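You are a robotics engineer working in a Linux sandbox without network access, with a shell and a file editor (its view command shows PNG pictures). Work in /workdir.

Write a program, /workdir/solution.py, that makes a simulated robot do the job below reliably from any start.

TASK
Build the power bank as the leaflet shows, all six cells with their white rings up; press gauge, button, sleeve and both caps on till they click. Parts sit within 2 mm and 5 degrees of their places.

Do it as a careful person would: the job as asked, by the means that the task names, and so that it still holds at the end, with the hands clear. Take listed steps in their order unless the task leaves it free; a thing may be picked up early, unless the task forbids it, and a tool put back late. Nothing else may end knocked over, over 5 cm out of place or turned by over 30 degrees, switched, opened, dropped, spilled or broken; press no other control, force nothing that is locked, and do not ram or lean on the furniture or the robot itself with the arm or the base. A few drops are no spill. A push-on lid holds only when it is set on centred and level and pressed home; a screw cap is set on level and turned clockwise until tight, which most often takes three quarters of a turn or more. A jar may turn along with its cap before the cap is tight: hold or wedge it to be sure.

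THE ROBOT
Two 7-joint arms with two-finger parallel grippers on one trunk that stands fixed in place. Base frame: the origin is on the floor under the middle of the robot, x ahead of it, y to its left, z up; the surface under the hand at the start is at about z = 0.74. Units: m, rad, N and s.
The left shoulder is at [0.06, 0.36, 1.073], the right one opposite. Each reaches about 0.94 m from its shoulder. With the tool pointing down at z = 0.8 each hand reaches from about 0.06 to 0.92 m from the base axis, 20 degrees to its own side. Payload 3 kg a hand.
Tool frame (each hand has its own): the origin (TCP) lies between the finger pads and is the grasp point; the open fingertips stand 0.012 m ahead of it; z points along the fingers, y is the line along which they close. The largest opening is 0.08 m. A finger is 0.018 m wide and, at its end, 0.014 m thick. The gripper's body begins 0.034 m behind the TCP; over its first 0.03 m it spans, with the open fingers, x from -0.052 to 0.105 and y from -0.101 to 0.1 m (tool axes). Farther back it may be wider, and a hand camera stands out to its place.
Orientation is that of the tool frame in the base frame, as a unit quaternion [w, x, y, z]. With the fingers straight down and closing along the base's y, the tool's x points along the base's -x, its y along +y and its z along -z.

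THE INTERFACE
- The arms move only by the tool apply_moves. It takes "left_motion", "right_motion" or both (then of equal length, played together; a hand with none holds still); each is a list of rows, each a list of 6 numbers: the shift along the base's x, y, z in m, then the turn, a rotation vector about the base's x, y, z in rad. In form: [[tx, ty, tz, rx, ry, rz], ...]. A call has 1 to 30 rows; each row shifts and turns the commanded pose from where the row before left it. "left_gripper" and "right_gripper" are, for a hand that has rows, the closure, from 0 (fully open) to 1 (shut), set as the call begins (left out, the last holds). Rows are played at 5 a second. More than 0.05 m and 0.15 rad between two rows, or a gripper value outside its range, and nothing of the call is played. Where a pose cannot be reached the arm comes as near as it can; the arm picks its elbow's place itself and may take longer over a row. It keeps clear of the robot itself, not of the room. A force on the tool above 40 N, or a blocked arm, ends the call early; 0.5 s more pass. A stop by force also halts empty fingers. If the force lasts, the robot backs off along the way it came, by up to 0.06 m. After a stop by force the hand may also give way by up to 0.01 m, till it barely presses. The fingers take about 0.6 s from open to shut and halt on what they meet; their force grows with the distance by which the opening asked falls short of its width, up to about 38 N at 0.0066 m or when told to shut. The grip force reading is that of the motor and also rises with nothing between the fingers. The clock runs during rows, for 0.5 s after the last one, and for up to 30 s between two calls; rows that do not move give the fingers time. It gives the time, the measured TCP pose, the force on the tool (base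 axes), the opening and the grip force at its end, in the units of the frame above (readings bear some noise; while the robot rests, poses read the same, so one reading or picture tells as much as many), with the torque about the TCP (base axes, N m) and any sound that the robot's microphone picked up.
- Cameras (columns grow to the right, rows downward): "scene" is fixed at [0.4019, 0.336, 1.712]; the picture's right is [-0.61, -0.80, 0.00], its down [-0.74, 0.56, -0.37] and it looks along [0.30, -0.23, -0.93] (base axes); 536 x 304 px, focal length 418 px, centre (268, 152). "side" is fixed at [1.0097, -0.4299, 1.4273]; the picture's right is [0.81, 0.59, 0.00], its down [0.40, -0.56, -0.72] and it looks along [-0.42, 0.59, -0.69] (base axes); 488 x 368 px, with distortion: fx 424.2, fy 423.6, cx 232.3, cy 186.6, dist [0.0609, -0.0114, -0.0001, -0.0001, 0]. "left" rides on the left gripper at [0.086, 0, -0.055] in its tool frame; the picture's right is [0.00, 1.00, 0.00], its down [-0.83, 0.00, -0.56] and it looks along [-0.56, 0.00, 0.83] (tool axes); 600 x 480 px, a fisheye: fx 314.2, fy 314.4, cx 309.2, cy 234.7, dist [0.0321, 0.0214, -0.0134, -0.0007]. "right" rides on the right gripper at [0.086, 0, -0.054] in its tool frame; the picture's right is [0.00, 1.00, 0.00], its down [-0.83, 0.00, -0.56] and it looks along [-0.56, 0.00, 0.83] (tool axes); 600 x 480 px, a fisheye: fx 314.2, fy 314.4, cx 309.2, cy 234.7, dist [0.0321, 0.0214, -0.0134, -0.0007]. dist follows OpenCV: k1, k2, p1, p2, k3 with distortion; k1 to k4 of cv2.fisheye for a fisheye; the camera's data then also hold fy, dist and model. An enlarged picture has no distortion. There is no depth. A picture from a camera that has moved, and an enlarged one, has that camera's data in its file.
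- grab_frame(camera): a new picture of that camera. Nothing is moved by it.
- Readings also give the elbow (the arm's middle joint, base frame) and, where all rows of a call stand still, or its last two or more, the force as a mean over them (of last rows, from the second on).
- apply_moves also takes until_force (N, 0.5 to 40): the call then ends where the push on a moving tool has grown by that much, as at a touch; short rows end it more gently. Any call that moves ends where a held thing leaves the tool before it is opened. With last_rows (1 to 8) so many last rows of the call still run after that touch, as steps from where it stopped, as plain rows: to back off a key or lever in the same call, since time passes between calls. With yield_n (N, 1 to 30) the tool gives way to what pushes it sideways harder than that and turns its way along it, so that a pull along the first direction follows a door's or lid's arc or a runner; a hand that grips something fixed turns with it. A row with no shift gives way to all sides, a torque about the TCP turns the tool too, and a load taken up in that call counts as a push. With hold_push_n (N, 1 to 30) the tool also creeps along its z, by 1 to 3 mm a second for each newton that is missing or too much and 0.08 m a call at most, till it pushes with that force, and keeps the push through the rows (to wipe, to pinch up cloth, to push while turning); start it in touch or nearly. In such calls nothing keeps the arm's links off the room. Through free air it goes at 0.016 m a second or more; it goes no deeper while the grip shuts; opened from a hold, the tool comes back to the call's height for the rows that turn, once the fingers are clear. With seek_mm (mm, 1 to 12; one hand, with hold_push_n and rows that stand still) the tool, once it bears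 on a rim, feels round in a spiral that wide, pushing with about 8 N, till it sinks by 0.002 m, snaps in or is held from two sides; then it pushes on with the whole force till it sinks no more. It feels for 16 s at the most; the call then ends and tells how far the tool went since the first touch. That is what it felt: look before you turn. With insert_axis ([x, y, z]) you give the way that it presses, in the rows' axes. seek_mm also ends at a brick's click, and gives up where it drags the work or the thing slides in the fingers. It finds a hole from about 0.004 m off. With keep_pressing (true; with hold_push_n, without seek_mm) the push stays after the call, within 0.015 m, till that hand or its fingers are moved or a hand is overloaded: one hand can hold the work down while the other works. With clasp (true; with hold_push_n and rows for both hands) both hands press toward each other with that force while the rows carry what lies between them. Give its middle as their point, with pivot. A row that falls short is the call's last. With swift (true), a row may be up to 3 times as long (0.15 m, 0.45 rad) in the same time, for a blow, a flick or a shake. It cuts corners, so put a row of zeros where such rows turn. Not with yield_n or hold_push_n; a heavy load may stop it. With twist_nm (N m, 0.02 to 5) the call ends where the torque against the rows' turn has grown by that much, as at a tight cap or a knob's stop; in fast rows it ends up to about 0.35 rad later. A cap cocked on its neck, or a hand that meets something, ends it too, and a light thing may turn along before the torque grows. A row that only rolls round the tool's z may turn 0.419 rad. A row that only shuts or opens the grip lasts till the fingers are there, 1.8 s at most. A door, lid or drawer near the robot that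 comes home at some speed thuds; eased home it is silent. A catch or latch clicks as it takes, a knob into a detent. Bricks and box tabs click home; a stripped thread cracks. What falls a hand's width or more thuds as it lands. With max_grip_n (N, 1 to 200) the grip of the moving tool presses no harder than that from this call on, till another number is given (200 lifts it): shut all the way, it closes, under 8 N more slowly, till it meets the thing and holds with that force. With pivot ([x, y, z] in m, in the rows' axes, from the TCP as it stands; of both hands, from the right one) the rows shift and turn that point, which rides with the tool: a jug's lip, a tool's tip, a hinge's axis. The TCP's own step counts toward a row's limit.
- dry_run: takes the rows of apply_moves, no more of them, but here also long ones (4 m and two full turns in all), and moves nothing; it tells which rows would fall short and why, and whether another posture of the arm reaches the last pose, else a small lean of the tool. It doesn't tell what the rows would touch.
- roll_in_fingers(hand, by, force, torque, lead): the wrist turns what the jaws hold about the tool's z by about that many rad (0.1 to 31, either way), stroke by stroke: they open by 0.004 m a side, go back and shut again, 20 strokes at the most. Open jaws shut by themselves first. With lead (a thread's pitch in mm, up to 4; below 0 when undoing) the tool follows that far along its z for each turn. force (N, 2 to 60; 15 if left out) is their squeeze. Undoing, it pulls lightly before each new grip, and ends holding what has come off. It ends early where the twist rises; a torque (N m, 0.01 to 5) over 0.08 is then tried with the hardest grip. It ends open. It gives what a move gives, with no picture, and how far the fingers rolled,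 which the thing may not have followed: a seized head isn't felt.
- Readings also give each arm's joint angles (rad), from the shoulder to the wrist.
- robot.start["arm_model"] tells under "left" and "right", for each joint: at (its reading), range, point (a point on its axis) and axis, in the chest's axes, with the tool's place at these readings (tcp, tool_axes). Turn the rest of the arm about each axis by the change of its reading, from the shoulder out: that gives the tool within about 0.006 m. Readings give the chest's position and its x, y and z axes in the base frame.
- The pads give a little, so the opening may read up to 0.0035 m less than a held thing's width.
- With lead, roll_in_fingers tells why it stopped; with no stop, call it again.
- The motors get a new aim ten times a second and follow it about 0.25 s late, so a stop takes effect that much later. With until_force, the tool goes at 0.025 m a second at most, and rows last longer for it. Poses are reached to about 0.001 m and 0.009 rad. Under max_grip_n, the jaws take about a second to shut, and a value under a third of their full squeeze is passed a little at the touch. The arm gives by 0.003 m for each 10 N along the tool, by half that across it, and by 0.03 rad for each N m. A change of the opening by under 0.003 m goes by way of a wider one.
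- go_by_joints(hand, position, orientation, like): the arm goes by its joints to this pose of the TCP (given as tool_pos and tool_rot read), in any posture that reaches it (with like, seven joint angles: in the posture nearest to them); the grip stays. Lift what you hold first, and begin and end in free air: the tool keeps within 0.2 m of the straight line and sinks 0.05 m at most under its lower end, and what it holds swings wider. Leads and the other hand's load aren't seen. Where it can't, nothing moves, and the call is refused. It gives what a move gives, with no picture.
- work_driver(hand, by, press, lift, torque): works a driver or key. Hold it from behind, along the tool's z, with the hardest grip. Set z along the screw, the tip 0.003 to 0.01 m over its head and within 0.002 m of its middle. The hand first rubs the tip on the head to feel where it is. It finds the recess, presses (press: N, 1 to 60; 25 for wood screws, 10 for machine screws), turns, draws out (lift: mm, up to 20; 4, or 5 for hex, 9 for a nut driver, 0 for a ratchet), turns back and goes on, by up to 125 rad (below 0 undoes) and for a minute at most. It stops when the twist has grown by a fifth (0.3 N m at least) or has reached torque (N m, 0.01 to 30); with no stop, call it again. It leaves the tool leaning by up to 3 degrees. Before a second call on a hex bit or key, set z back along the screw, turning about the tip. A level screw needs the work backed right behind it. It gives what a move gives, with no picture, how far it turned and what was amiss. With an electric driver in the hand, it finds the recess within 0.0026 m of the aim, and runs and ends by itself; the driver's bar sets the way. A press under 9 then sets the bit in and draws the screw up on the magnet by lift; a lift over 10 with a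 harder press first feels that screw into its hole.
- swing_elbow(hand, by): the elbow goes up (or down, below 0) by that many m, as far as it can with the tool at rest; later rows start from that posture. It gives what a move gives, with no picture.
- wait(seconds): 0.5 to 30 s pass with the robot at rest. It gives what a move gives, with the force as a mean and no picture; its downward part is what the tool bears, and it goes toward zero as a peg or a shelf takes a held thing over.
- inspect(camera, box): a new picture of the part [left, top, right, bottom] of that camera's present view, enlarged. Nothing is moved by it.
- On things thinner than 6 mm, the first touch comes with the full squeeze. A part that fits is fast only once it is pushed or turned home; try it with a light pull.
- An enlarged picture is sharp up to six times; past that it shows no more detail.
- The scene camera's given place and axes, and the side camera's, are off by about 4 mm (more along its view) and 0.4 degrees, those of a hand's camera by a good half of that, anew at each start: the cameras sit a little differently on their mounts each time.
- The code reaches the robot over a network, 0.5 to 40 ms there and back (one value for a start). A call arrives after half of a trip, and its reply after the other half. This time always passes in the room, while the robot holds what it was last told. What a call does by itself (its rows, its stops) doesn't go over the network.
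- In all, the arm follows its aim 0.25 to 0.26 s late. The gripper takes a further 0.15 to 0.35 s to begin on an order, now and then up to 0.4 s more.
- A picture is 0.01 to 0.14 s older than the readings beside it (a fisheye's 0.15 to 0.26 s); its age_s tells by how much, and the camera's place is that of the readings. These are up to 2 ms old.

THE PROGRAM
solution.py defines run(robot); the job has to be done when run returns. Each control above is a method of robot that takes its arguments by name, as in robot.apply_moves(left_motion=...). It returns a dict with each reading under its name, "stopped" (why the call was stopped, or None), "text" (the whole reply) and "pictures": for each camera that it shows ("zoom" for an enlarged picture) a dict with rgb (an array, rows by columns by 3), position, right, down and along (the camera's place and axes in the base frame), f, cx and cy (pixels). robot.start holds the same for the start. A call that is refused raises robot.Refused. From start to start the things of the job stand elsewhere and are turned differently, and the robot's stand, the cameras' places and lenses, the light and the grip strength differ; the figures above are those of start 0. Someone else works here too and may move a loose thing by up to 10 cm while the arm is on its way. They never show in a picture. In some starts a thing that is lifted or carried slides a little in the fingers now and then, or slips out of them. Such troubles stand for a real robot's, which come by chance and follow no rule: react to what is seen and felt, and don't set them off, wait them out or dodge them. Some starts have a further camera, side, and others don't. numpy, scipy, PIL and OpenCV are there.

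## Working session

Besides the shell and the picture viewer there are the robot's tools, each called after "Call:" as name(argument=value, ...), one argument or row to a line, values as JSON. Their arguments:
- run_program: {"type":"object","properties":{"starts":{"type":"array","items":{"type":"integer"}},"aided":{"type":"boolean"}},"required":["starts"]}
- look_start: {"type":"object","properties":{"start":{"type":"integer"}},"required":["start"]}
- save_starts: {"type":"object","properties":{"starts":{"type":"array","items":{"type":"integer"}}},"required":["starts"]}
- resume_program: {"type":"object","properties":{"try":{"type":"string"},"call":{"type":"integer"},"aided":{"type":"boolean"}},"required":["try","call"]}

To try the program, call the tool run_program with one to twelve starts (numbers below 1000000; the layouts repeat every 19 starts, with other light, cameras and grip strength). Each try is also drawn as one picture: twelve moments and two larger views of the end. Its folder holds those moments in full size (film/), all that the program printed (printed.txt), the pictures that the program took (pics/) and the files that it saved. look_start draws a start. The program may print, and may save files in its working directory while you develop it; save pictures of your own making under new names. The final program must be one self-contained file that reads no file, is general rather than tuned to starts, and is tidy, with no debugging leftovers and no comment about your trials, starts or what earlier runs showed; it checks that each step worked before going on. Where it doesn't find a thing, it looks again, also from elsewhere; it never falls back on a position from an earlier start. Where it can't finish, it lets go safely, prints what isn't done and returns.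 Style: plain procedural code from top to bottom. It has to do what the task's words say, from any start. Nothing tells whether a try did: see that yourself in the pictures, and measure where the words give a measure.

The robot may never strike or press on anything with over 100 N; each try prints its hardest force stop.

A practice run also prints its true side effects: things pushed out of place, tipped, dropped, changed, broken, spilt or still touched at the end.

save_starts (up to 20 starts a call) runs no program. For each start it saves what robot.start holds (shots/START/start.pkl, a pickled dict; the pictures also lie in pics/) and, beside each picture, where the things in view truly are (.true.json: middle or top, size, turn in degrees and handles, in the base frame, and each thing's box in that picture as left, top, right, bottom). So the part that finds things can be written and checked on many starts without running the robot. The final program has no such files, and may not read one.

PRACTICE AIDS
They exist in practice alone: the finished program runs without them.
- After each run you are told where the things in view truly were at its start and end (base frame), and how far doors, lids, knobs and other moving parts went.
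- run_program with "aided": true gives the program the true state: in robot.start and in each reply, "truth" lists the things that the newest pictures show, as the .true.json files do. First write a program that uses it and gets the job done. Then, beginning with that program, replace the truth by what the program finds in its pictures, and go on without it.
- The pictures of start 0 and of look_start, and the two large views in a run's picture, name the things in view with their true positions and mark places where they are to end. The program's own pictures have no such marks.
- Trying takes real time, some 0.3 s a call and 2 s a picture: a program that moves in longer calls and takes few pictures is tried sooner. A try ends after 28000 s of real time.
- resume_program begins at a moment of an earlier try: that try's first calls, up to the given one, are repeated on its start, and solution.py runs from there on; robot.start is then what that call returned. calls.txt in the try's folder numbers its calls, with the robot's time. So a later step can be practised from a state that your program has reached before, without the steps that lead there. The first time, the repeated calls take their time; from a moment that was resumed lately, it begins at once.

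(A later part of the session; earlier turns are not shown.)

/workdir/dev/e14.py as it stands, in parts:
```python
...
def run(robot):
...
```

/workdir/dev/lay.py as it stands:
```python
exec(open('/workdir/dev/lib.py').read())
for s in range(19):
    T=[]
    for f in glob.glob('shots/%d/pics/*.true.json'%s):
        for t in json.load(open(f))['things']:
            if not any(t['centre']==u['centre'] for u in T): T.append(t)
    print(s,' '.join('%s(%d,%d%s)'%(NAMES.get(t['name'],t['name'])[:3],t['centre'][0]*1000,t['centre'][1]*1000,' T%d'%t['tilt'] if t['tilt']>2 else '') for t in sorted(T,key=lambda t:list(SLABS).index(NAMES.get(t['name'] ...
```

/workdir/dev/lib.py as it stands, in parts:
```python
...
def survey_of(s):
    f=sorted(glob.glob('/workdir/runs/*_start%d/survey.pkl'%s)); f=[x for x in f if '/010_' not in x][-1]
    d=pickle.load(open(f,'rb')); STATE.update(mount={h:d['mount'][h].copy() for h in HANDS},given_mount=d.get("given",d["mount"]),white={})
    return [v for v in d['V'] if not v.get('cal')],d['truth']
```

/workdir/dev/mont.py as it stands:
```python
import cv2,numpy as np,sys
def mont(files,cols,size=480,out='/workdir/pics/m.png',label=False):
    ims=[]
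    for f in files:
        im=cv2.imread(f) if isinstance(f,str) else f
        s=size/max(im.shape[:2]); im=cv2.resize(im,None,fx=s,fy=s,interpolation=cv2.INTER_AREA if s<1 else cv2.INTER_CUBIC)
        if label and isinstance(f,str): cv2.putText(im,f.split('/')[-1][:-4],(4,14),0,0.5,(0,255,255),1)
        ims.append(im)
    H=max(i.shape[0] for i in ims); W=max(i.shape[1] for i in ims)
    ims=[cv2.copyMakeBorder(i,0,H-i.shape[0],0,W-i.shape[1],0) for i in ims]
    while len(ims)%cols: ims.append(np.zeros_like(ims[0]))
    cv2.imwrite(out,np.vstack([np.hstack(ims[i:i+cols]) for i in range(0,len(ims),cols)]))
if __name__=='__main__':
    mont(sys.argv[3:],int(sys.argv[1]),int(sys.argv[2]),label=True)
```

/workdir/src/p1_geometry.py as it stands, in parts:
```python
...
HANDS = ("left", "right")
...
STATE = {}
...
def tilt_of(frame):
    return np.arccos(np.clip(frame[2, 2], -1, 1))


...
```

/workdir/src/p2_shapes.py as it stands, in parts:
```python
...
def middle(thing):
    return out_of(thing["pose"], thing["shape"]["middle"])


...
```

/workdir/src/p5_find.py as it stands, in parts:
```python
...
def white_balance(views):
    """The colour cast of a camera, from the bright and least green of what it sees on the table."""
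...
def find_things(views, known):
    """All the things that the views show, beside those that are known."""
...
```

```bash
cd /workdir && cat src/p5_find.py dev/lib.py dev/hooks.py dev/f1.py
```

```text
# ---------------------------------------------------------------- finding the things on the table

FIELD_LOW, FIELD_SIZE, FIELD_PITCH = np.array([0.48, -0.32]), (264, 512), 2 * MM
LEVELS = TABLE_Z + MM * np.arange(1, 90, 4)
EDGE_WAYS = np.arange(6) * np.pi / 6
FLOORS = [0, 5, 13]

# For each kind of thing: how many there are, how often it looks the same in a turn about its z,
# the heights (mm) over the table at which it is sought, and the turns (degrees about x, about y) in which it may rest.
KINDS = {
    "sleeve": (1, 2, [0, 5], [(0, 0), (90, 0), (0, 90)]),
    "cell": (6, 0, [0, 5], [(0, 0), (22, 0), (45, 0), (68, 0), (90, 0), (135, 0), (180, 0)]),
    "red": (1, 2, FLOORS, [(0, 0)]),
    "blue": (1, 1, FLOORS, [(0, 0)]),
    "yellow": (1, 2, FLOORS, [(0, 0)]),
    "green": (1, 2, FLOORS, [(0, 0)]),
    "button": (1, 0, [0, 5], [(0, 0), (90, 0)]),
    "pad": (1, 2, [5], [(0, 0)]),
    "holder": (1, 2, [5], [(0, 0)]),
    "grey": (1, 2, [0, 5], [(0, 0)]),
    "foot": (1, 2, [0, 5], [(0, 0)]),
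    "top cap": (1, 1, [0, 5], [(0, 0)]),
    "gauge": (1, 2, [0, 5], [(0, 0), (90, 0), (0, 90)]),
    "pocket": (6, 4, [5], [(0, 0)]),
    "tray": (2, 2, [0], [(0, 0)]),
    "leaflet": (1, 1, [0], [(59, 0)]),
    "dust cap": (1, 2, [0, 5], [(0, 0), (62, 0), (115, 0), (0, 65), (0, 115)]),
}
SQUARELY = {"tray": 0, "leaflet": -np.pi / 2}


def white_balance(views):
    """The colour cast of a camera, from the bright and least green of what it sees on the table."""
    spots = grid(np.arange(0.58, 0.86, 0.005), np.arange(-0.25, 0.6, 0.005), [TABLE_Z])
    logs = np.log(np.vstack([sample(view, pixels_of(view, spots))[framed(view, pixels_of(view, spots))] for view in views]))
    logs = logs[logs.mean(1) > np.median(logs.mean(1)) - 0.3]
    pale = logs @ [1, -2, 1]
    logs = logs[pale > np.quantile(pale, 0.8)]
    return np.median(logs - logs.mean(1, keepdims=True), 0)


def flatten(view):
    """The view's colours and edges as seen from above, on the plane of the table, and the corner of that map."""
    camera = camera_of(view)
    rays = np.c_[(grid([0, 1], [0, 1]) * view["rgb"].shape[1::-1] - view["centre"]) / view["f"], np.ones(4)] @ camera[:3, :3].T
    ends = camera[:2, 3] + rays[:, :2] * (camera[2, 3] - TABLE_Z) / np.maximum(-rays[:, 2:], 0.2)
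    low = np.maximum(ends.min(0), FIELD_LOW - 0.05)
    size = (np.minimum(ends.max(0), FIELD_LOW + np.array(FIELD_SIZE) * FIELD_PITCH + 0.1) - low) // FIELD_PITCH
    xs, ys = [start + (np.arange(3 * count) - 1) * FIELD_PITCH / 3 for start, count in zip(low, size)]
    pixels = pixels_of(view, grid(xs, ys, [TABLE_Z])).reshape(len(xs), len(ys), 2)
    colours = sample(view, pixels)
    mixed = np.log(colours) @ EDGE_MIX
    dx, dy = cv2.Sobel(mixed, -1, 0, 1) / 4, cv2.Sobel(mixed, -1, 1, 0) / 4
    cosine, sine = np.sum(dy * dy - dx * dx, -1), -2 * np.sum(dx * dy, -1)
    power = np.hypot(cosine, sine) + 1e-9
    edges = [255 * np.clip(power ** 0.25 / 0.5 - 0.4, 0, 1) * np.maximum(cosine * np.cos(2 * way) + sine * np.sin(2 * way), 0) / power
             for way in EDGE_WAYS]
    shown = framed(view, pixels)
    maps = [255 * shown, *LOOKS[1:, colour_codes(view, colours)], *[cv2.dilate(edge, np.ones((3, 3))) for edge in edges]]
    return np.dstack([cv2.resize((each * shown).astype(np.uint8), None, fx=1 / 3, fy=1 / 3, interpolation=cv2.INTER_AREA)
                      for each in maps]), low


def build_field(views):
    """For each level over the table, each colour and each way of an edge: a map of how much all views show it."""
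    flats = [(*flatten(view), camera_of(view)[:3, 3]) for view in views]
    field = np.zeros((len(LEVELS), len(COLOURS) + len(EDGE_WAYS), *FIELD_SIZE), np.uint8)
    for maps, level in zip(field, LEVELS):
        total = np.zeros((*FIELD_SIZE, len(maps)), np.uint16)
        for flat, low, eye in flats:
            scale = (eye[2] - level) / (eye[2] - TABLE_Z)
            corner = (eye[:2] + (low - eye[:2]) * scale - FIELD_LOW) / FIELD_PITCH
            first = np.clip(corner, 0, FIELD_SIZE).astype(int)
            last = np.clip(corner + np.array(flat.shape[:2]) * scale, first, FIELD_SIZE).astype(int)
            if (last > first).all():
                warp = np.c_[scale * np.eye(2), (corner - first)[::-1]]
                total[first[0]:last[0], first[1]:last[1]] += cv2.warpAffine(flat, warp, tuple((last - first)[::-1].tolist()))
        maps[:] = np.moveaxis(total * (255 / np.maximum(total[..., :1], 400).astype(np.float32)), 2, 0)
    return field


def some(points, count):
    return points[RANDOM.permutation(len(points))[:count]]


def pattern(thing):
    """What a resting thing shows from above: edge points with their ways, faces with their colours, and a ring round it."""
    shape, frame, eye = thing["shape"], thing["pose"], np.array([0.001, 0.001, 50.0])
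    marks = edge_marks_from(thing, eye)
    marks = marks[first_met(thing, eye, out_of(frame, marks[:, 0] + 2.5 * shape["pitch"] * marks[:, 2])) == 0]
    ways = marks[:, 1] @ frame[:3, :3].T
    edges = np.c_[out_of(frame, marks[:, 0]), np.arctan2(ways[:, 1], ways[:, 0])][norm(ways[:, :2]) > 0.8]
    faces = np.c_[out_of(frame, shape["skin"]), shape["colours"]][shape["normals"] @ frame[2, :3] > -0.3]
    covers = first_met(thing, eye, faces[:, :3] + MM * UP)
    faces = faces[((covers == 0) | (covers == faces[:, 3]) | (norm(shape["half"]) < shape["height"] / 4)) & (faces[:, 3] != COLOURS.index("metal"))]
    ring = faces[:, :3] + (4 * MM + shape["radius"] / 10) * unit(RANDOM.normal(size=(len(faces), 3)) * [1, 1, 0])
    ring = ring[first_met(thing, eye, ring, 1.1) == 0]
    return [some(points[points[:, 2] < LEVELS[-1] - 5 * MM], count) for points, count in ((edges, 60), (faces, 40), (ring, 25))]


def pattern_scores(field, name, edges, faces, ring):
    """The score of a pattern at each place of the field."""
    own = int(np.median(faces[:, 3]))
    tinted = own >= COLOURS.index("green")
    ways = len(COLOURS) + np.round(edges[:, 3] / EDGE_WAYS[1]).astype(int) % len(EDGE_WAYS)
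    across = len(COLOURS) + (ways - len(COLOURS) + len(EDGE_WAYS) // 2) % len(EDGE_WAYS)
    terms = [(edges, ways, 1.0), (edges[::2], across[::2], -0.5), (faces, faces[:, 3].astype(int), 1.0 if tinted else 0.4),
             (ring, np.full(len(ring), own), -0.5 if tinted or name in SQUARELY else -0.15 * (own != COLOURS.index("white")))]
    scores = np.zeros(FIELD_SIZE, np.float32)
    for points, channels, weight in terms:
        total = np.zeros(FIELD_SIZE, np.uint16)
        levels = np.abs(points[:, 2:3] - LEVELS).argmin(1)
        for (x, y), level, channel in zip(np.round(points[:, :2] / FIELD_PITCH).astype(int), levels, channels):
            total[max(-x, 0):FIELD_SIZE[0] - max(x, 0), max(-y, 0):FIELD_SIZE[1] - max(y, 0)] += \
                field[level, channel, max(x, 0):FIELD_SIZE[0] + min(x, 0), max(y, 0):FIELD_SIZE[1] + min(y, 0)]
        scores += total * np.float32(weight / 255 / max(len(points), 1))
    return scores


def resting(name, rotation, floor):
    """A thing with this rotation on a floor of that height, its middle over the origin."""
    thing = new_thing(name, pose(rotation=rotation))
    thing["pose"][:3, 3] = np.r_[-middle(thing)[:2], floor - cloud(thing)[:, 2].min()]
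    return thing


def guesses(field, name, free):
    """Poses in which the field shows a thing of this kind, the likeliest first."""
    count, symmetry, floors, rests = KINDS[name]
    found = []
    for rest in rests:
        thing = resting(name, turn(np.radians([*rest, 0])), TABLE_Z)
        patterns = pattern(thing)
        span = 2 * np.pi / (max(symmetry, 1) if rest[0] % 180 == rest[1] == 0 else 1)
        steps = 1 if symmetry == 0 and rest[0] % 180 == 0 else int(span * norm(cloud(thing)[:, :2]).max() / (3.5 * MM)) + 1
        yaws = SQUARELY[name] + np.radians(np.arange(-6, 7)) if name in SQUARELY else np.arange(steps) * span / steps
        for sector in np.array_split(yaws, 1 if name in SQUARELY else min(len(yaws), round(span / 1.6))):
            frames = [pose([0, 0, floor * MM], yawed(yaw)) for yaw in sector for floor in floors]
            best, which = np.zeros(FIELD_SIZE, np.float32), np.zeros(FIELD_SIZE, int)
            for number, frame in enumerate(frames):
                edges, faces, ring = [np.c_[out_of(frame, points[:, :3]), points[:, 3:]] for points in patterns]
                edges[:, 3] += yaw_of(frame)
                scores = pattern_scores(field, name, edges, faces, ring)
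                which[scores > best] = number
                np.maximum(best, scores, out=best)
            best *= free
            for _ in range(count + 2):
                cell = np.unravel_index(best.argmax(), FIELD_SIZE)
                found.append((best[cell], shifted(frames[which[cell]] @ thing["pose"], [*(FIELD_LOW + np.array(cell) * FIELD_PITCH), 0])))
                cv2.circle(best, (int(cell[1]), int(cell[0])), int(thing["shape"]["half"].min() / FIELD_PITCH) + 2, 0, -1)
    found.sort(key=lambda each: -each[0])
    return [(score, frame) for score, frame in found if score > 0.6 * found[min(count, len(found)) - 1][0]]


def overlap(thing, things):
    """The largest share of the thing that lies within one of the others, or of one of them within it."""
    shares = [0.0]
    for each in things:
        if norm(middle(each) - middle(thing)) < each["shape"]["radius"] + thing["shape"]["radius"]:
            for inner, outer in ((thing, each), (each, thing)):
                points = np.abs(into(outer["pose"], cloud(inner)) - outer["shape"]["middle"])
                shares.append(np.mean((points < outer["shape"]["corners"][-1] - outer["shape"]["middle"]).all(1)))
    return max(shares)


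def views_of(thing, views):
    return [view for view in views if framed(view, pixels_of(view, thing["shape"]["skin"][::7] @ thing["pose"][:3, :3].T
                                                             + thing["pose"][:3, 3])).mean() > 0.05]


def find_things(views, known):
    """All the things that the views show, beside those that are known."""
    field, things = build_field(views), list(known)
    for name, (count, *_) in KINDS.items():
        count -= sum(thing["name"] == name for thing in known)
        if count <= 0:
            continue
        free = np.ones(FIELD_SIZE, np.uint8)
        for thing in things:
            if thing["name"] not in SQUARELY and name not in SQUARELY and name == "dust cap":
                outline = (cloud(thing)[:, 1::-1] - FIELD_LOW[::-1]) / FIELD_PITCH
                cv2.fillConvexPoly(free, cv2.convexHull(outline.round().astype(np.int32)), 0)
        solid = [thing for thing in things if thing["name"] not in SQUARELY]
        tried = []
        for first, frame in guesses(field, name, free)[:4 + 4 * count + (16 if name == "dust cap" else 0)]:
            thing = new_thing(name, frame)
            seen = views_of(thing, views)
            slack = [4 * MM, 4 * MM, 0.2 * MM, 0.001, 0.001, 0.02] if name in SQUARELY else LOOSE
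            edges = refine(thing, seen, (5, 4, 2.5, 1.5), solid, slack, every=2, tries=60)
            thing["detail"] = (first, edges, colour_match(thing, seen, solid))
            thing["score"] = edges * (0.3 + 0.7 * thing["detail"][2])
            tried.append(thing)
        tried.sort(key=lambda thing: -thing["score"])
        STATE.setdefault("tried", {})[name] = tried
        for thing in tried:
            if count > 0 and overlap(thing, [each for each in things if (each["name"] in SQUARELY) == (name in SQUARELY)]) < 0.3:
                things.append(thing)
                count -= 1
    return things


import os; os.environ["OPENBLAS_NUM_THREADS"]="1"
import glob,pickle,json,sys,time
for _f in sorted(glob.glob('/workdir/src/p*.py')): exec(compile(open(_f).read(),_f,'exec'))
exec(open('/workdir/dev/hooks.py').read())
sys.path.insert(0,'/workdir/dev'); from mont import mont
def load_survey(path):
    d=pickle.load(open(path,'rb'))
    STATE.update(shift={h:np.zeros(3) for h in HANDS},mount={h:d['mount'][h].copy() for h in HANDS},given_mount=d['mount'])
    return d
def load_view(f):
    m=json.load(open(f[:-4]+'.json')); T=pose(m['tp'],np.array(m['tR'])); C=camera_frame(m); h=m['hand']
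    if 'mount' not in STATE: STATE.update(shift={h:np.zeros(3) for h in HANDS},mount={},given_mount={})
    if h not in STATE['mount']: STATE['mount'][h]=STATE['given_mount'][h]=inverse(T)@C
    return dict(rgb=np.ascontiguousarray(cv2.imread(f)[:,:,::-1]),f=m['f'],centre=np.array([m['cx'],m['cy']]),hand=h,gap=m['gap'],tool=C@inverse(STATE['given_mount'][h]))
def load_pkl(f):
    d=pickle.load(open(f,'rb')); STATE.update(mount=d["mount"],given_mount=d["given"],white={h:np.array([.1,.02,-.12]) for h in HANDS})
    return d['view'],[new_thing(n,P) for n,P in d['poses']]
def show(ims,cols,size):
    for i,im in enumerate(ims): cv2.imwrite('/tmp/i%d.png'%i,im)
    os.system('python3 /workdir/dev/mont.py %d %d '%(cols,size)+' '.join('/tmp/i%d.png'%i for i in range(len(ims))))
def survey_of(s):
    f=sorted(glob.glob('/workdir/runs/*_start%d/survey.pkl'%s)); f=[x for x in f if '/010_' not in x][-1]
    d=pickle.load(open(f,'rb')); STATE.update(mount={h:d['mount'][h].copy() for h in HANDS},given_mount=d.get("given",d["mount"]),white={})
    return [v for v in d['V'] if not v.get('cal')],d['truth']


import pickle, time
np.set_printoptions(suppress=True, precision=2, linewidth=200)
NAMES={'case foot':'foot','green contact board':'green','grey cell spacer':'grey','red cell spacer':'red','round cell':'cell','yellow contact board':'yellow','blue power board':'blue','charge gauge':'gauge','orange button':'button','case sleeve':'sleeve','top cap':'top cap'}
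def true_things(truth):
    out=[]
    for t in truth:
        name=NAMES.get(t['name'],'dust cap' if 'dust' in t['name'] else None)
        if name is None: continue
        th=new_thing(name,pose((0,0,0),yawed(np.radians(t['yaw'])))); th['pose'][:3,3]=np.array(t['centre'])-th['shape']['middle']; th['tilt']=t['tilt']; out.append(th)
    return out
def draw(view,things,others=(),gamma=0.6):
    im=np.ascontiguousarray((255*(view['rgb'][:,:,::-1]/255.)**gamma).astype(np.uint8))
    for th in things:
        m=edge_marks(th,view,others)
        if len(m):
          for p in edge_lines(th['pose'],m,view)[1]: cv2.circle(im,(int(p[0]*16),int(p[1]*16)),10,(0,255,0) if th['name'] not in('green',) else (255,0,255),-1,cv2.LINE_AA,4)
    return im
def desc(P):
    return '(%.2f %.2f %.2f) yaw %.2f tilt %.2f'%(*(P[:3,3]*1e3),np.degrees(yaw_of(P)),np.degrees(tilt_of(P)))
exec(open('/workdir/dev/lib.py').read())
def ortho(V,things):
    P=grid(np.arange(.98,.51,-.001),np.arange(.66,-.26,-.001),[.748]); acc=np.zeros((len(P),3)); n=np.zeros(len(P))
    for v in V:
        px=pixels_of(v,P); ok=framed(v,px); c=sample(v,px.reshape(-1,920,2)).reshape(-1,3); acc[ok]+=c[ok]; n[ok]+=1
    im=(255*np.clip((acc/np.maximum(n,1)[:,None]-10)/255,0,1)**.8).astype(np.uint8).reshape(-1,920,3)[:470,:,::-1].copy()
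    for t in things:
        for p in out_of(t['pose'],t['shape']['rims'][::2,0]): cv2.circle(im,(int((.66-p[1])*1000),int((.98-p[0])*1000)),0,(255,0,255) if t['name']!='dust cap' else (0,0,255),-1)
    return im
for s in map(int,sys.argv[1:]):
    V,T=survey_of(s); W=true_things(T); t0=time.process_time()
    for h in HANDS: STATE['white'][h]=white_balance([v for v in V if v['hand']==h])
    F=find_things(V,[]); out=[]
    for t in F:
        c=[w for w in W if w['name']==t['name']]; txt='%s %.2f'%(t['name'],t['score'])
        if c:
            w=min(c,key=lambda w:norm(middle(w)-middle(t))); e=norm(middle(w)-middle(t))*1e3; dt=np.degrees(tilt_of(t['pose']))-w['tilt']; sym=KINDS[t['name']][1]
            dy=np.degrees(wrapped((yaw_of(t['pose'])-yaw_of(w['pose']))*sym))/max(sym,1)
            if e>4 or abs(dt)>4 or abs(dy)>4: txt+=' BAD(%.0f t%.0f y%.0f)'%(e,dt,dy)
            elif t['score']>.3: continue
        elif t['name']=='dust cap': txt+=' '+desc(t['pose'])+' next '+' '.join('%.2f'%u['score'] for u in STATE['tried']['dust cap'] if norm(middle(u)-middle(t))>.01)[:14]
        elif t['score']>.3: continue
        out.append(txt)
    print(s,'%.0fs'%(time.process_time()-t0),len(F),'; '.join(out),flush=True)
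    cv2.imwrite('/tmp/o%d.png'%s,ortho(V,F)); pickle.dump([(t['name'],t['pose'],t['score'],t['detail']) for t in F],open('/tmp/found%d.pkl'%s,'wb'))
```

```bash
cd /workdir && cat dev/x1.py dev/e13.py dev/e14.py; cat build.sh; python3 dev/lay.py | head -60; nproc; free -m
```

```text
LOG=[]
def log(*a):
    with open('log.txt','a') as f: print(*a,file=f)
def save(tag,view,things=(),others=()):
    n=len(LOG); LOG.append(tag)
    cv2.imwrite('%02d_%s.png'%(n,tag),draw(view,things,others)[:,:,::1])
    pickle.dump(dict(view={k:v for k,v in view.items() if k!='pyramid'},mount=STATE['mount'],given=STATE['given_mount'],poses=[(t['name'],t['pose']) for t in things]),open('%02d_%s.pkl'%(n,tag),'wb'))
def snap(h,th,grow=6*MM):
    c=corners(th); return shoot(h,c+grow*unit(c-middle(th)))
def above(h,th,T,d=0.17,off=0.22):
    R=T[:3,:3]; return pose(middle(th)+d*R@[np.sin(off),0,-np.cos(off)]-R@STATE['mount'][h][:3,3],R)
def state(h,tag=''):
    r=STATE['reply']; log(tag,desc(tool(h)@pose((0,0,0),DOWN)),'F',reading(h,'contact_force'),'T',reading(h,'torque'),'gap',r[h+'_finger_gap'],r[h+'_finger_force'],'t',r['time'],'stop',r['stopped'],'|',[l for l in r['text'].split('\n') if not l.startswith(('left_','right_','time','chest','truth','left joints','right joints'))])
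def settle(h,goal,tol=(.25,.25,.3),ytol=0.006,n=16):
    for k in range(n):
        now=tool(h); e=goal[:3,3]-now[:3,3]; w=rotvec(goal[:3,:3]@now[:3,:3].T)
        if (np.abs(e)<np.array(tol)*MM).all() and abs(w[2])<ytol: break
        send(h,[np.r_[e,w]*0.6,STILL])
    log('settle',k,e*1e3,w*1e3)
def grip_pose(x,y,tip,yaw):
    return pose([x*MM,y*MM,(tip+12)*MM],yawed(yaw)@DOWN)
def nearest_yaw(P,G,sym,want):
    c=[P@pose((0,0,0),yawed(k*2*np.pi/sym))@G for k in range(sym)]
    return min(c,key=lambda T:abs(wrapped(yaw_of(T@pose((0,0,0),DOWN))-want)))
def two_views(h,th,T,hover,others=(),held=None,g=None,d=0.17,opening=None,rad=(5,3,1.5,.7),slack=[3*MM,3*MM,.05*MM,.002,.002,.05]):
    A=above(h,th,T,d); move(h,[shifted(tool(h),[0,0,max(0,A[2,3]-tool(h)[2,3])]),A],rest=2,opening=opening); va=snap(h,th,8*MM)
    sa=refine(th,[va],rad,others,slack=slack,tries=100); Pa=th['pose']
    return va,sa
def pick(h,th,G,width,want=-0.3,sym=2,force=None,others=(),lift=.11,hover=.012,d=.19):
    T=nearest_yaw(th['pose'],G,sym,want); va,sa=two_views(h,th,T,hover,others,opening=min(.08,width+12*MM),d=d); Pa=th['pose']
    T=nearest_yaw(th['pose'],G,sym,want); T2=shifted(T,[0,0,hover]); move(h,[shifted(T,[0,0,tool(h)[2,3]-T[2,3]]),T2],rest=2); vb=snap(h,th)
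    sc=refine(th,[va,vb],(3,2,1,.5,.3),others,slack=[2*MM,2*MM,.2*MM,.003,.003,.03]); b=dict(th); sb=refine(b,[vb],(.7,.3),others)
    log('pick',th['name'],'%.2f %.2f %.2f'%(sa,sc,sb),desc(Pa),'|',desc(th['pose']),'|',desc(b['pose'])); save('pick',vb,[th],others)
    T=nearest_yaw(th['pose'],G,sym,want); move(h,[shifted(T,[0,0,.001])],stride=.006)
    settle(h,T,(.7,.7,.3),0.01); state(h,'before grip')
    send(h,[STILL]*6,opening=0,max_grip_n=force or 200); state(h,'gripped'); grip=inverse(tool(h))@th['pose']
    move(h,[shifted(T,[0,0,.02])],stride=.01,rest=2)
    grip[1,3]=0; th['pose']=tool(h)@grip
    v=snap(h,th); sc=refine(th,[v],(2,1,.5,.3),slack=[1*MM,.5*MM,.5*MM,.02,.03,.03],axes=tool(h)[:3,:3]); save('held',v,[th])
    g2=inverse(v['tool'])@th['pose']; log('held %.2f'%sc,grip[:3,3]*1e3,g2[:3,3]*1e3,rotvec(g2[:3,:3]@grip[:3,:3].T)*1e3)
    move(h,[shifted(T,[0,0,lift])])
    return g2
def aim_at(h,th,g,base,seat,hover,others=(),sym=2,want=-0.3,d=.19):
    goal=lambda: nearest_yaw(base['pose']@seat,inverse(g),sym,want)
    va,sa=two_views(h,base,goal(),hover,others,d=d,slack=[3*MM,3*MM,1*MM,.005,.005,.05]); Pa=base['pose']; save('above',va,[base],others)
    T=goal(); move(h,[shifted(T,[0,0,tool(h)[2,3]-T[2,3]]),shifted(T,[0,0,hover])],rest=2); th['pose']=tool(h)@g
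    c=np.vstack([corners(th),corners(base)]); vb=shoot(h,c+6*MM*unit(c-c.mean(0))); th['pose']=vb['tool']@g
    sh=refine(th,[vb],(1.5,.7,.3),slack=[.5*MM,.3*MM,.3*MM,.01,.02,.01],axes=tool(h)[:3,:3]); g2=inverse(vb['tool'])@th['pose']
    sc=refine(base,[va,vb],(1.5,.7,.3),[th,*others],slack=[1*MM,1*MM,1*MM,.005,.005,.02]); b=dict(base); sb=refine(b,[vb],(.7,.3),[th,*others],slack=[1*MM,1*MM,.1*MM,.002,.002,.02])
    log('aim',base['name'],'%.2f %.2f %.2f'%(sa,sc,sb),desc(Pa),'|',desc(base['pose']),'|',desc(b['pose']),'held %.2f'%sh,(g2[:3,3]-g[:3,3])*1e3); save('hover',vb,[base,th],[base,th,*others])
    g[:]=g2
    return goal()
def keep(**k):
    pickle.dump(dict(mount=STATE['mount'],given=STATE['given_mount'],**k),open('state.pkl','wb'))
def check(h,th,P,others,T,d=.17):
    th['pose']=P; va,sa=two_views(h,th,T,0,others,d=d,opening=.08); move(h,[above(h,th,T,d,.75)],rest=2); vb=snap(h,th)
    sc=refine(th,[va,vb],(2,1,.5),others); log('check',th['name'],'%.2f'%sc,desc(th['pose']),'rel',desc(inverse(P)@th['pose'])); save('check',vb,[th],others)
def restore(robot,path):
    d=pickle.load(open(path,'rb')); begin(robot); STATE['mount'].update(d['mount'])
    W=[new_thing(n,P) for n,P in d['poses']]
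    return d,W,{t['name']:t for t in W}
def rel(h,goal): log('   rel',(tool(h)[:3,3]-goal[:3,3])*1e3,rotvec(tool(h)[:3,:3]@goal[:3,:3].T)*1e3)
def peck(h,mouth,depth,play=(.35,.35),doubt=.6,n=30,force=4,round_=False):
    spots=grid(np.arange(-30,31),np.arange(-30,31))*0.1
    belief=np.exp(-np.sum(spots**2,1)/2/doubt**2)+0.01*np.exp(-norm(spots))
    level=0.0
    for k in range(n):
        best=spots[np.argmax(cv2.GaussianBlur(belief.reshape(61,61),(0,0),4))]
        top=shifted(mouth,[*best*MM,level+1.8*MM]); A=STATE['aim'][h]
        rows=rows_through(A,[shifted(A,[0,0,max(0,top[2,3]-A[2,3])]),top,top])+[[0,0,-.8*MM,0,0,0]]*int(round((depth+level+1.8*MM)/.8/MM))+[STILL]*2
        r=send(h,rows,until_force=force); e=(tool(h)[:3,3]-mouth[:3,3])/MM
        log('  peck',k,best,e,rotvec(tool(h)[:3,:3]@mouth[:3,:3].T)*1e3,reading(h,'contact_force'),reading(h,'torque'),'stop' if r['stopped'] else 'free',r['time'],r['text'][r['text'].find('sound'):][:60] if 'sound' in r['text'] else '')
        if r['stopped'] and e[2]<-.8:
            r=send(h,[[0,0,-.8*MM,0,0,0]]*int((depth/MM+e[2])/.8+3),until_force=10); e=(tool(h)[:3,3]-mouth[:3,3])/MM; state(h,'   more %s'%e)
        if e[2]<-(depth/MM-1.2): return k+1
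        level=max(level,e[2]*MM)
        belief*=1-0.8*np.exp(-np.sum(((spots-e[:2])/play)**2,1)/2)
    return 0
def follow(things,th,old):
    D=th['pose']@inverse(old)
    for t in things:
        if t is not th: t['pose']=D@t['pose']
def aim2(h,th,g,base,seat,hover,group=(),sym=2,want=-0.3,d=.19):
    old=base['pose']; others=[t for t in group if t is not base]
    goal=lambda: nearest_yaw(base['pose']@seat,inverse(g),sym,want)
    z=goal()[2,3]+hover+.01; A=above(h,base,goal(),d); A[2,3]=max(A[2,3],z+.075*(th['name']=='cell'))
    move(h,[shifted(tool(h),[0,0,max(0,A[2,3]-tool(h)[2,3])]),shifted(A,[0,0,max(0,tool(h)[2,3]-A[2,3])]),A],rest=2); th['pose']=tool(h)@g; va=snap(h,base,8*MM)
    sa=refine(base,[va],(4,2,1,.5),[th]+others,slack=[3*MM,3*MM,.5*MM,.003,.003,.05],tries=100); Pa=base['pose']; follow(group,base,old); old=Pa; save('above',va,[base],[th,base]+others)
    T=goal(); move(h,[shifted(T,[0,0,tool(h)[2,3]-T[2,3]]),shifted(T,[0,0,hover])],rest=2); th['pose']=tool(h)@g
    c=np.vstack([corners(th),corners(base)]); vb=shoot(h,c+6*MM*unit(c-c.mean(0))); th['pose']=vb['tool']@g
    sh=refine(th,[vb],(1.5,.7,.3),group,slack=[.5*MM,.3*MM,.3*MM,.01,.02,.01],axes=tool(h)[:3,:3]); g2=inverse(vb['tool'])@th['pose']
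    sb=refine(base,[vb],(1.5,.7,.3),[th]+others,slack=[1*MM,1*MM,.3*MM,.002,.002,.02]); follow(group,base,old)
    log('aim',base['name'],'%.2f %.2f'%(sa,sb),desc(Pa),'|',desc(base['pose']),'held %.2f'%sh,(g2[:3,3]-g[:3,3])*1e3); save('hover',vb,[base,th],[base,th,*others])
    g[:]=g2
    return goal()
def upright(P): return pose(P[:3,3],yawed(yaw_of(P)))
def leave(h,opening,lift=.09):
    send(h,[STILL]*5,opening=opening); move(h,[shifted(tool(h),[0,0,lift])])

class Spy:
    def __init__(s,r): s.r=r; s.start=r.start
    def __getattr__(s,n):
        def f(**k):
            r=getattr(s.r,n)(**k)
            with open('raw.txt','a') as o: print('=====',n,{a:b for a,b in k.items() if 'motion' not in a},list(r),'\n',r['text'][:1500],file=o)
            return r
        return f
def press(h,goal,force,n=8):
    send(h,[[0,0,-1*MM,0,0,0]]*n,until_force=force); state(h,'press %s'%force); rel(h,goal)
def station(hand,camera,yaw,lean=(0,0,0)):
    R=turn(lean)@yawed(yaw)@DOWN
    return pose(np.array(camera)-R@STATE['mount'][hand][:3,3],R)
class Spy:
    def __init__(s,r): s.r=r; s.start=r.start; s.truth=list(r.start.get('truth',[]))
    def __getattr__(s,n):
        def f(**k):
            r=getattr(s.r,n)(**k)
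            for t in r.get('truth',[]) or []:
                if not any(t['name']==u['name'] and norm(np.array(t['centre'])-u['centre'])<.005 for u in s.truth): s.truth.append(t)
            return r
        return f
def run(robot):
    robot=Spy(robot); begin(robot); V=[]; t0=time.time()
    for h in HANDS: move(h,[HOME[h]],rest=2); calibrate(h)
    for h,cols in (('right',[-0.16]),('left',[0.08,0.32,0.56])):
        st=[(y,(0.76,y+0.10,1.055),-1.4) for y in cols]+[(y,(0.60,y,1.055),0) for y in cols[::-1]]+[(y,(0.75,y-0.10,1.055),1.25) for y in cols]
        for y,c,yaw in st:
            T=station(h,c,yaw)
            try: move(h,[T],rest=2)
            except Trouble as e: print(e,c,yaw,arm_shape(h,T)[2])
            for x in (0.635,0.865):
                V.append(shoot(h,grid([x-.125,x,x+.125],[y-.13,y,y+.13],[0.745])))
        move(h,[shifted(tool(h),[0,0,1.0-tool(h)[2,3]]),HOME[h]])
    pickle.dump(dict(V=V,mount=STATE['mount'],given=STATE['given_mount'],truth=robot.truth),open('survey.pkl','wb'))
    print(time.time()-t0)
def ramp(h,goal,top=32):
    for k in range(12):
        send(h,[[0,0,-1*MM,0,0,0]]*2+[STILL]*2); state(h,'ramp'); rel(h,goal)
        if STATE['reply']['stopped'] or reading(h,'contact_force')[2]>top: break
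def run(robot):
    robot=Spy(robot); begin(robot); h='left'; W=true_things(robot.start['truth']); T={t['name']:t for t in W}
    for k in HANDS: move(k,[HOME[k]],rest=2); log('cal',calibrate(k))
    foot,blue,gauge,button,sleeve,cap=[T[n] for n in ('foot','blue','gauge','button','sleeve','top cap')]
    for t in W: t['pose'][2,3]=round(t['pose'][2,3]/.005)*.005
    bx=blue['pose'][0,3]
    if bx>.78:
        g=pick(h,sleeve,grip_pose(0,0,66,np.pi/2),52.3*MM,lift=.05,d=.22,hover=.02)
        goal=aim2(h,sleeve,g,foot,pose([0,0,10*MM]),.008,[foot],d=.24)
        n=peck(h,goal,3*MM,n=14); log('PECKS',n); ramp(h,goal); save('in',snap(h,foot),[])
        sleeve['pose']=upright(tool(h)@g); leave(h,62*MM,.05); check(h,sleeve,sleeve['pose'],[foot],goal,d=.22); log(desc(inverse(foot['pose'])@sleeve['pose']))
        g=pick(h,cap,grip_pose(0,0,3.5,np.pi/2),52.2*MM,lift=.13)
        goal=aim2(h,cap,g,sleeve,pose([0,0,80*MM]),.008,[foot,sleeve])
        n=peck(h,goal,2.5*MM,n=14); log('PECKS',n); save('in',snap(h,cap),[])
        cap['pose']=upright(tool(h)@g); leave(h,62*MM,.01); check(h,cap,cap['pose'],[sleeve],goal); log(desc(inverse(sleeve['pose'])@cap['pose']))
        P=nearest_yaw(cap['pose'],grip_pose(0,0,7,np.pi/2),2,-.3); move(h,[shifted(P,[0,0,.03]),shifted(P,[0,0,.002])],opening=.034); ramp(h,P); move(h,[shifted(P,[0,0,.03])])
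        check(h,cap,cap['pose'],[sleeve],goal); log(desc(inverse(sleeve['pose'])@cap['pose']))
        return
    if bx<.65:
        g=pick(h,gauge,grip_pose(0,0,3.5,np.pi/2),26*MM,lift=.05,d=.15)
        goal=aim2(h,gauge,g,blue,pose([0,0,3.6*MM]),.008,[blue])
        n=peck(h,goal,2*MM,n=14); log('PECKS',n); ramp(h,goal); save('in',snap(h,blue),[])
        gauge['pose']=upright(tool(h)@g); leave(h,34*MM,.05); check(h,gauge,gauge['pose'],[blue],goal); log(desc(inverse(blue['pose'])@gauge['pose']))
        g=pick(h,button,grip_pose(0,0,2.5,np.pi/2),10*MM,lift=.05,d=.15,sym=24,want=0)
        goal=aim2(h,button,g,blue,pose([0,-23*MM,7.5*MM],yawed(yaw_of(button['pose'])-yaw_of(blue['pose']))),.008,[blue,gauge],sym=1)
        n=peck(h,goal,2.5*MM,n=8); log('PECKS',n); ramp(h,goal); save('in',snap(h,blue),[])
        button['pose']=upright(tool(h)@g); leave(h,18*MM,.05); check(h,button,button['pose'],[blue,gauge],goal); log(desc(inverse(blue['pose'])@button['pose']))
        return
    dust=new_thing('dust cap',pose([.717,.082,.745],yawed(np.radians(156)))); V=[]
    for yaw in (-1,0,.6):
        move(h,[above(h,dust,pose((0,0,0),yawed(yaw)@DOWN),.2,.5)],rest=2); V.append(snap(h,dust,15*MM))
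    log(refine(dust,V,(8,5,3,2,1),tries=300),desc(dust['pose']))
    for v in V: save('dust',v,[dust])
    g=pick(h,dust,grip_pose(0,0,10.5,0),4*MM,lift=.05,d=.15)
    goal=aim2(h,dust,g,blue,pose([0,23*MM,12.7*MM]),.008,[blue])
    n=peck(h,goal,3.5*MM,n=14); log('PECKS',n); ramp(h,goal); save('in',snap(h,blue),[])
    dust['pose']=upright(tool(h)@g); leave(h,14*MM,.05); check(h,dust,dust['pose'],[blue],goal); log(desc(inverse(blue['pose'])@dust['pose']))
#!/bin/sh
cd /workdir; cat src/p*.py "$@" > solution.py; python3 -m py_compile solution.py
0 foo(766,156) gre(785,255) gre(662,203 T6) cel(836,164) cel(804,336) cel(867,334 T45) cel(678,477) cel(618,431) cel(636,134) red(839,408) yel(625,52) blu(587,-125) gau(742,-187) but(687,-184) sle(816,68 T6) top(832,-111 T7)
1 foo(610,195) gre(785,305) gre(613,535) cel(554,126) cel(773,231) cel(715,303) cel(770,550) cel(934,455) cel(651,290) red(856,510 T4) yel(635,95) blu(705,225) gau(687,-86) but(718,114) sle(914,-76) top(799,127)
2 foo(779,150) gre(785,255) gre(785,332) cel(693,125) cel(616,478) cel(870,287 T40) cel(583,226) cel(795,492) cel(655,334) red(771,420) yel(635,45) blu(717,229) gau(838,-106) but(566,-16) sle(734,-15) top(704,-201)
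3 foo(797,149) gre(785,255) gre(762,465 T5) cel(684,154) cel(557,239) cel(883,452) cel(606,198) cel(553,340) cel(707,495) red(585,481 T4) yel(635,45) blu(788,-124 T13) gau(724,-155 T13) but(550,-44) sle(612,128) top(620,-111)
4 foo(809,166) gre(785,255) gre(786,513) cel(583,507) cel(648,151) cel(723,307) cel(587,291) cel(819,410) cel(934,398) red(709,428) yel(651,67) blu(632,-116 T6) gau(780,16) but(830,-87) sle(716,-194) top(595,-107 T6)
5 foo(684,165) gre(785,255) gre(754,349) cel(808,116) cel(640,265) cel(606,164) cel(720,250) cel(794,175) cel(730,473) red(845,410 T11) yel(636,45) blu(582,68 T15) gau(692,105) but(596,-200) sle(787,-176 T6) top(765,-35)
6 foo(758,145) gre(785,255) gre(785,332) cel(553,367) cel(683,503) cel(615,168) cel(683,119) cel(715,485 T90) cel(723,345) red(807,436) yel(635,45) blu(635,33) gau(856,-5 T90) but(571,-76) sle(862,-160 T4) top(759,-40)
7 foo(747,168) gre(785,255) gre(756,336) cel(786,432) cel(724,234) cel(602,475) cel(605,220) cel(873,398) cel(665,218) red(734,504) yel(635,45) blu(628,118 T4) gau(552,100) but(924,-185) sle(712,-183 T4) top(644,113 T4)
8 foo(806,150) gre(785,255) gre(737,323) cel(669,435) cel(721,228) cel(787,399) cel(696,189) cel(627,510) cel(574,140) red(790,519) yel(622,40) blu(640,143) gau(594,-213) but(584,181) sle(751,-214) top(701,-86)
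9 foo(780,176) gre(790,270) gre(773,327) cel(673,182) cel(552,349) cel(779,424) cel(675,134) cel(713,500) cel(601,186) red(853,431 T8) yel(635,45) blu(577,-163 T7) gau(884,-116) but(699,1) sle(734,-89) top(754,69)
10 foo(782,205) gre(785,305) gre(823,386) cel(944,486) cel(622,505) cel(571,520) cel(627,188) cel(583,428) cel(642,289) red(688,551) yel(635,95) blu(604,-131 T4) gau(691,198) but(648,-119) sle(804,62) top(730,-128 T4)
11 foo(710,161) gre(784,269) gre(600,465 T7) cel(693,457) cel(550,297) cel(646,361) cel(794,520) cel(678,246) cel(753,368) red(831,426) yel(635,45) blu(611,199 T4) gau(753,-194) but(759,-135) sle(756,-59) top(780,40)
12 foo(778,150) gre(785,255) gre(800,504) cel(647,231) cel(862,450) cel(851,343) cel(718,241) cel(554,319) cel(767,311) red(577,466 T7) yel(635,45) blu(702,-40) gau(784,-91) but(568,37) sle(609,136) top(659,-207)
13 foo(784,164) gre(785,255) gre(628,146) cel(562,227) cel(701,440) cel(696,132) cel(867,282 T45) cel(834,351) cel(778,307) red(626,493) yel(635,45) blu(679,-76 T9) gau(569,-138 T13) but(564,43) sle(829,11) top(727,62)
14 foo(746,221) gre(785,305) gre(605,533 T4) cel(617,180) cel(695,403) cel(754,526) cel(806,554) cel(819,408) cel(822,175) red(578,315 T12) yel(635,95) blu(808,-38 T13) gau(770,145 T13) sle(803,59) top(824,-124 T5) dus(636,-90)
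15 foo(634,142) gre(785,255) gre(734,502) cel(709,184 T90) cel(570,345) cel(712,391) cel(902,441) cel(586,225) cel(780,170) red(834,436) yel(635,45) blu(672,125 T13) gau(766,-178) but(689,-100) sle(799,75) top(677,-203)
16 foo(803,163) gre(785,255) gre(744,508) cel(710,330) cel(624,362) cel(873,376 T90) cel(829,310) cel(727,389) cel(664,237) red(921,437) yel(635,45) blu(750,68 T10) gau(722,-199) but(562,28) sle(666,159) top(739,25)
17 foo(731,241) gre(797,379) gre(746,549) cel(666,271) cel(718,338) cel(601,231) cel(654,351) cel(673,621) cel(772,304) red(596,576 T8) yel(635,145) blu(648,120) gau(813,292) but(669,236) sle(593,-102) top(778,-104)
18 foo(773,153) gre(785,255) gre(743,330) cel(562,258) cel(620,133) cel(716,483) cel(635,222) cel(643,263) cel(703,430) red(826,440) yel(647,39) blu(624,-93) gau(555,16) but(686,138) sle(750,-162 T7) top(736,2)
2
               total        used        free      shared  buff/cache   available
Mem:            3984         388        3335          13         484        3596
Swap:              0           0           0
```

View /tmp/o16.png

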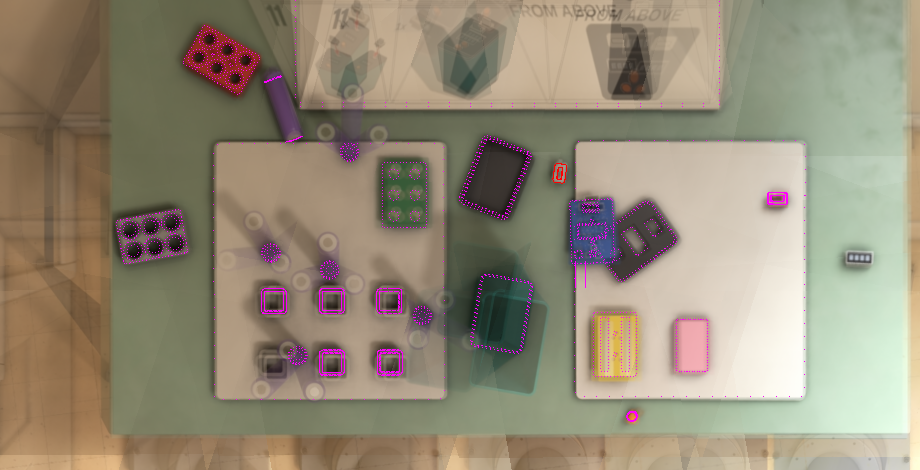

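```bash
cd /workdir && cat > dev/pf.py <<'E'
exec(open('/workdir/dev/lib.py').read())
import cProfile,pstats
V,T=survey_of(16)
print(len(V),[v['rgb'].shape for v in V][:6],[round(v['f']) for v in V])
for h in HANDS: STATE['white'][h]=white_balance([v for v in V if v['hand']==h])
cProfile.run('F=find_things(V,[])','/tmp/prof')
pstats.Stats('/tmp/prof').sort_stats('cumtime').print_stats(28)
for n in ('gauge','pocket','tray','pad','leaflet'):
    print(n,[(np.round(middle(t)*1e3).astype(int).tolist(),round(np.degrees(tilt_of(t['pose']))),np.round(t['detail'],2).tolist()) for t in STATE['tried'][n][:9]])
E
python3 dev/pf.py 2>&1 | cut -c1-900 | grep -v '^$'
```

```text
24 [(600, 600, 3), (600, 600, 3), (600, 600, 3), (600, 600, 3), (600, 600, 3), (600, 600, 3)] [515, 511, 511, 754, 493, 485, 508, 512, 509, 507, 510, 507, 513, 755, 511, 758, 513, 761, 496, 489, 494, 488, 499, 490]
Mon Dec 21 21:15:04 2026    /tmp/prof
         7228032 function calls in 97.149 seconds
   Ordered by: cumulative time
   List reduced from 260 to 28 due to restriction <28>
   ncalls  tottime  percall  cumtime  percall filename:lineno(function)
        1    0.000    0.000   97.149   97.149 {built-in method builtins.exec}
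        1    0.001    0.001   97.149   97.149 <string>:1(<module>)
        1    0.011    0.011   97.147   97.147 /workdir/src/p5_find.py:171(find_things)
       17    1.617    0.095   41.636    2.449 /workdir/src/p5_find.py:127(guesses)
      122    0.109    0.001   38.269    0.314 /workdir/src/p4_fit.py:195(refine)
     2171   33.571    0.015   36.273    0.017 /workdir/src/p5_find.py:101(pattern_scores)
    32309    6.952    0.000   17.496    0.001 /workdir/src/p4_fit.py:65(first_met)
     2187    1.743    0.001   17.409    0.008 /workdir/src/p4_fit.py:78(in_sight)
     1458    0.115    0.000   12.070    0.008 /workdir/src/p4_fit.py:111(edge_marks)
      488    9.579    0.020   11.174    0.023 /workdir/src/p4_fit.py:171(best_change)
     2884    2.179    0.001   10.114    0.004 /workdir/src/p4_fit.py:150(edge_peaks)
        1    1.216    1.216    9.894    9.894 /workdir/src/p5_find.py:64(build_field)
       24    2.902    0.121    7.361    0.307 /workdir/src/p5_find.py:42(flatten)
    32709    3.360    0.000    7.085    0.000 /workdir/src/p2_shapes.py:70(stuff)
      122    0.167    0.001    6.914    0.057 /workdir/src/p4_fit.py:216(colour_match)
   224548    4.706    0.000    4.706    0.000 {method 'reduce' of 'numpy.ufunc' objects}
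     1442    0.123    0.000    4.603    0.003 /workdir/src/p4_fit.py:129(edge_sides)
    94628    0.167    0.000    2.894    0.000 {method 'clip' of 'numpy.ndarray' objects}
     3621    1.379    0.000    2.597    0.001 /workdir/src/p4_fit.py:32(colour_codes)
     2884    1.382    0.000    1.873    0.001 /workdir/src/p4_fit.py:139(side_match)
    28255    0.163    0.000    1.599    0.000 /workdir/src/p1_geometry.py:65(norm)
    74185    1.376    0.000    1.376    0.000 /workdir/src/p1_geometry.py:51(into)
gauge [([706, 79, 742], 90, [0.97, 0.62, 0.98]), ([599, 79, 742], 89, [0.97, 0.56, 0.96]), ([785, 67, 744], 93, [0.93, 0.56, 0.87]), ([786, 69, 743], 95, [0.94, 0.56, 0.86]), ([786, 65, 747], 97, [0.98, 0.48, 0.83]), ([683, 277, 748], 97, [0.93, 0.45, 0.65]), ([702, 24, 747], 86, [0.98, 0.26, 0.98]), ([668, 39, 746], 70, [0.91, 0.13, 0.61])]
pocket [([618, 270, 753], 2, [1.01, 0.45, 0.54]), ([749, 529, 748], 7, [0.79, 0.39, 0.6]), ([617, 328, 753], 2, [0.97, 0.43, 0.49]), ([679, 328, 753], 2, [0.94, 0.43, 0.46]), ([679, 271, 753], 1, [0.96, 0.41, 0.35]), ([732, 525, 751], 19, [0.79, 0.29, 0.6]), ([732, 506, 748], 9, [0.79, 0.25, 0.65]), ([679, 386, 753], 2, [0.91, 0.3, 0.36])]
tray [([711, -30, 743], 0, [0.74, 0.37, 0.94]), ([708, 331, 743], 0, [0.59, 0.25, 0.29])]
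pad [([635, -32, 750], 1, [1.14, 0.3, 0.79]), ([636, -31, 752], 1, [1.14, 0.28, 0.79])]
leaflet [([958, 152, 878], 59, [0.76, 0.36, 0.3]), ([626, 163, 878], 59, [0.69, 0.12, 0.32]), ([626, -31, 878], 59, [0.64, 0.07, 0.36])]
```

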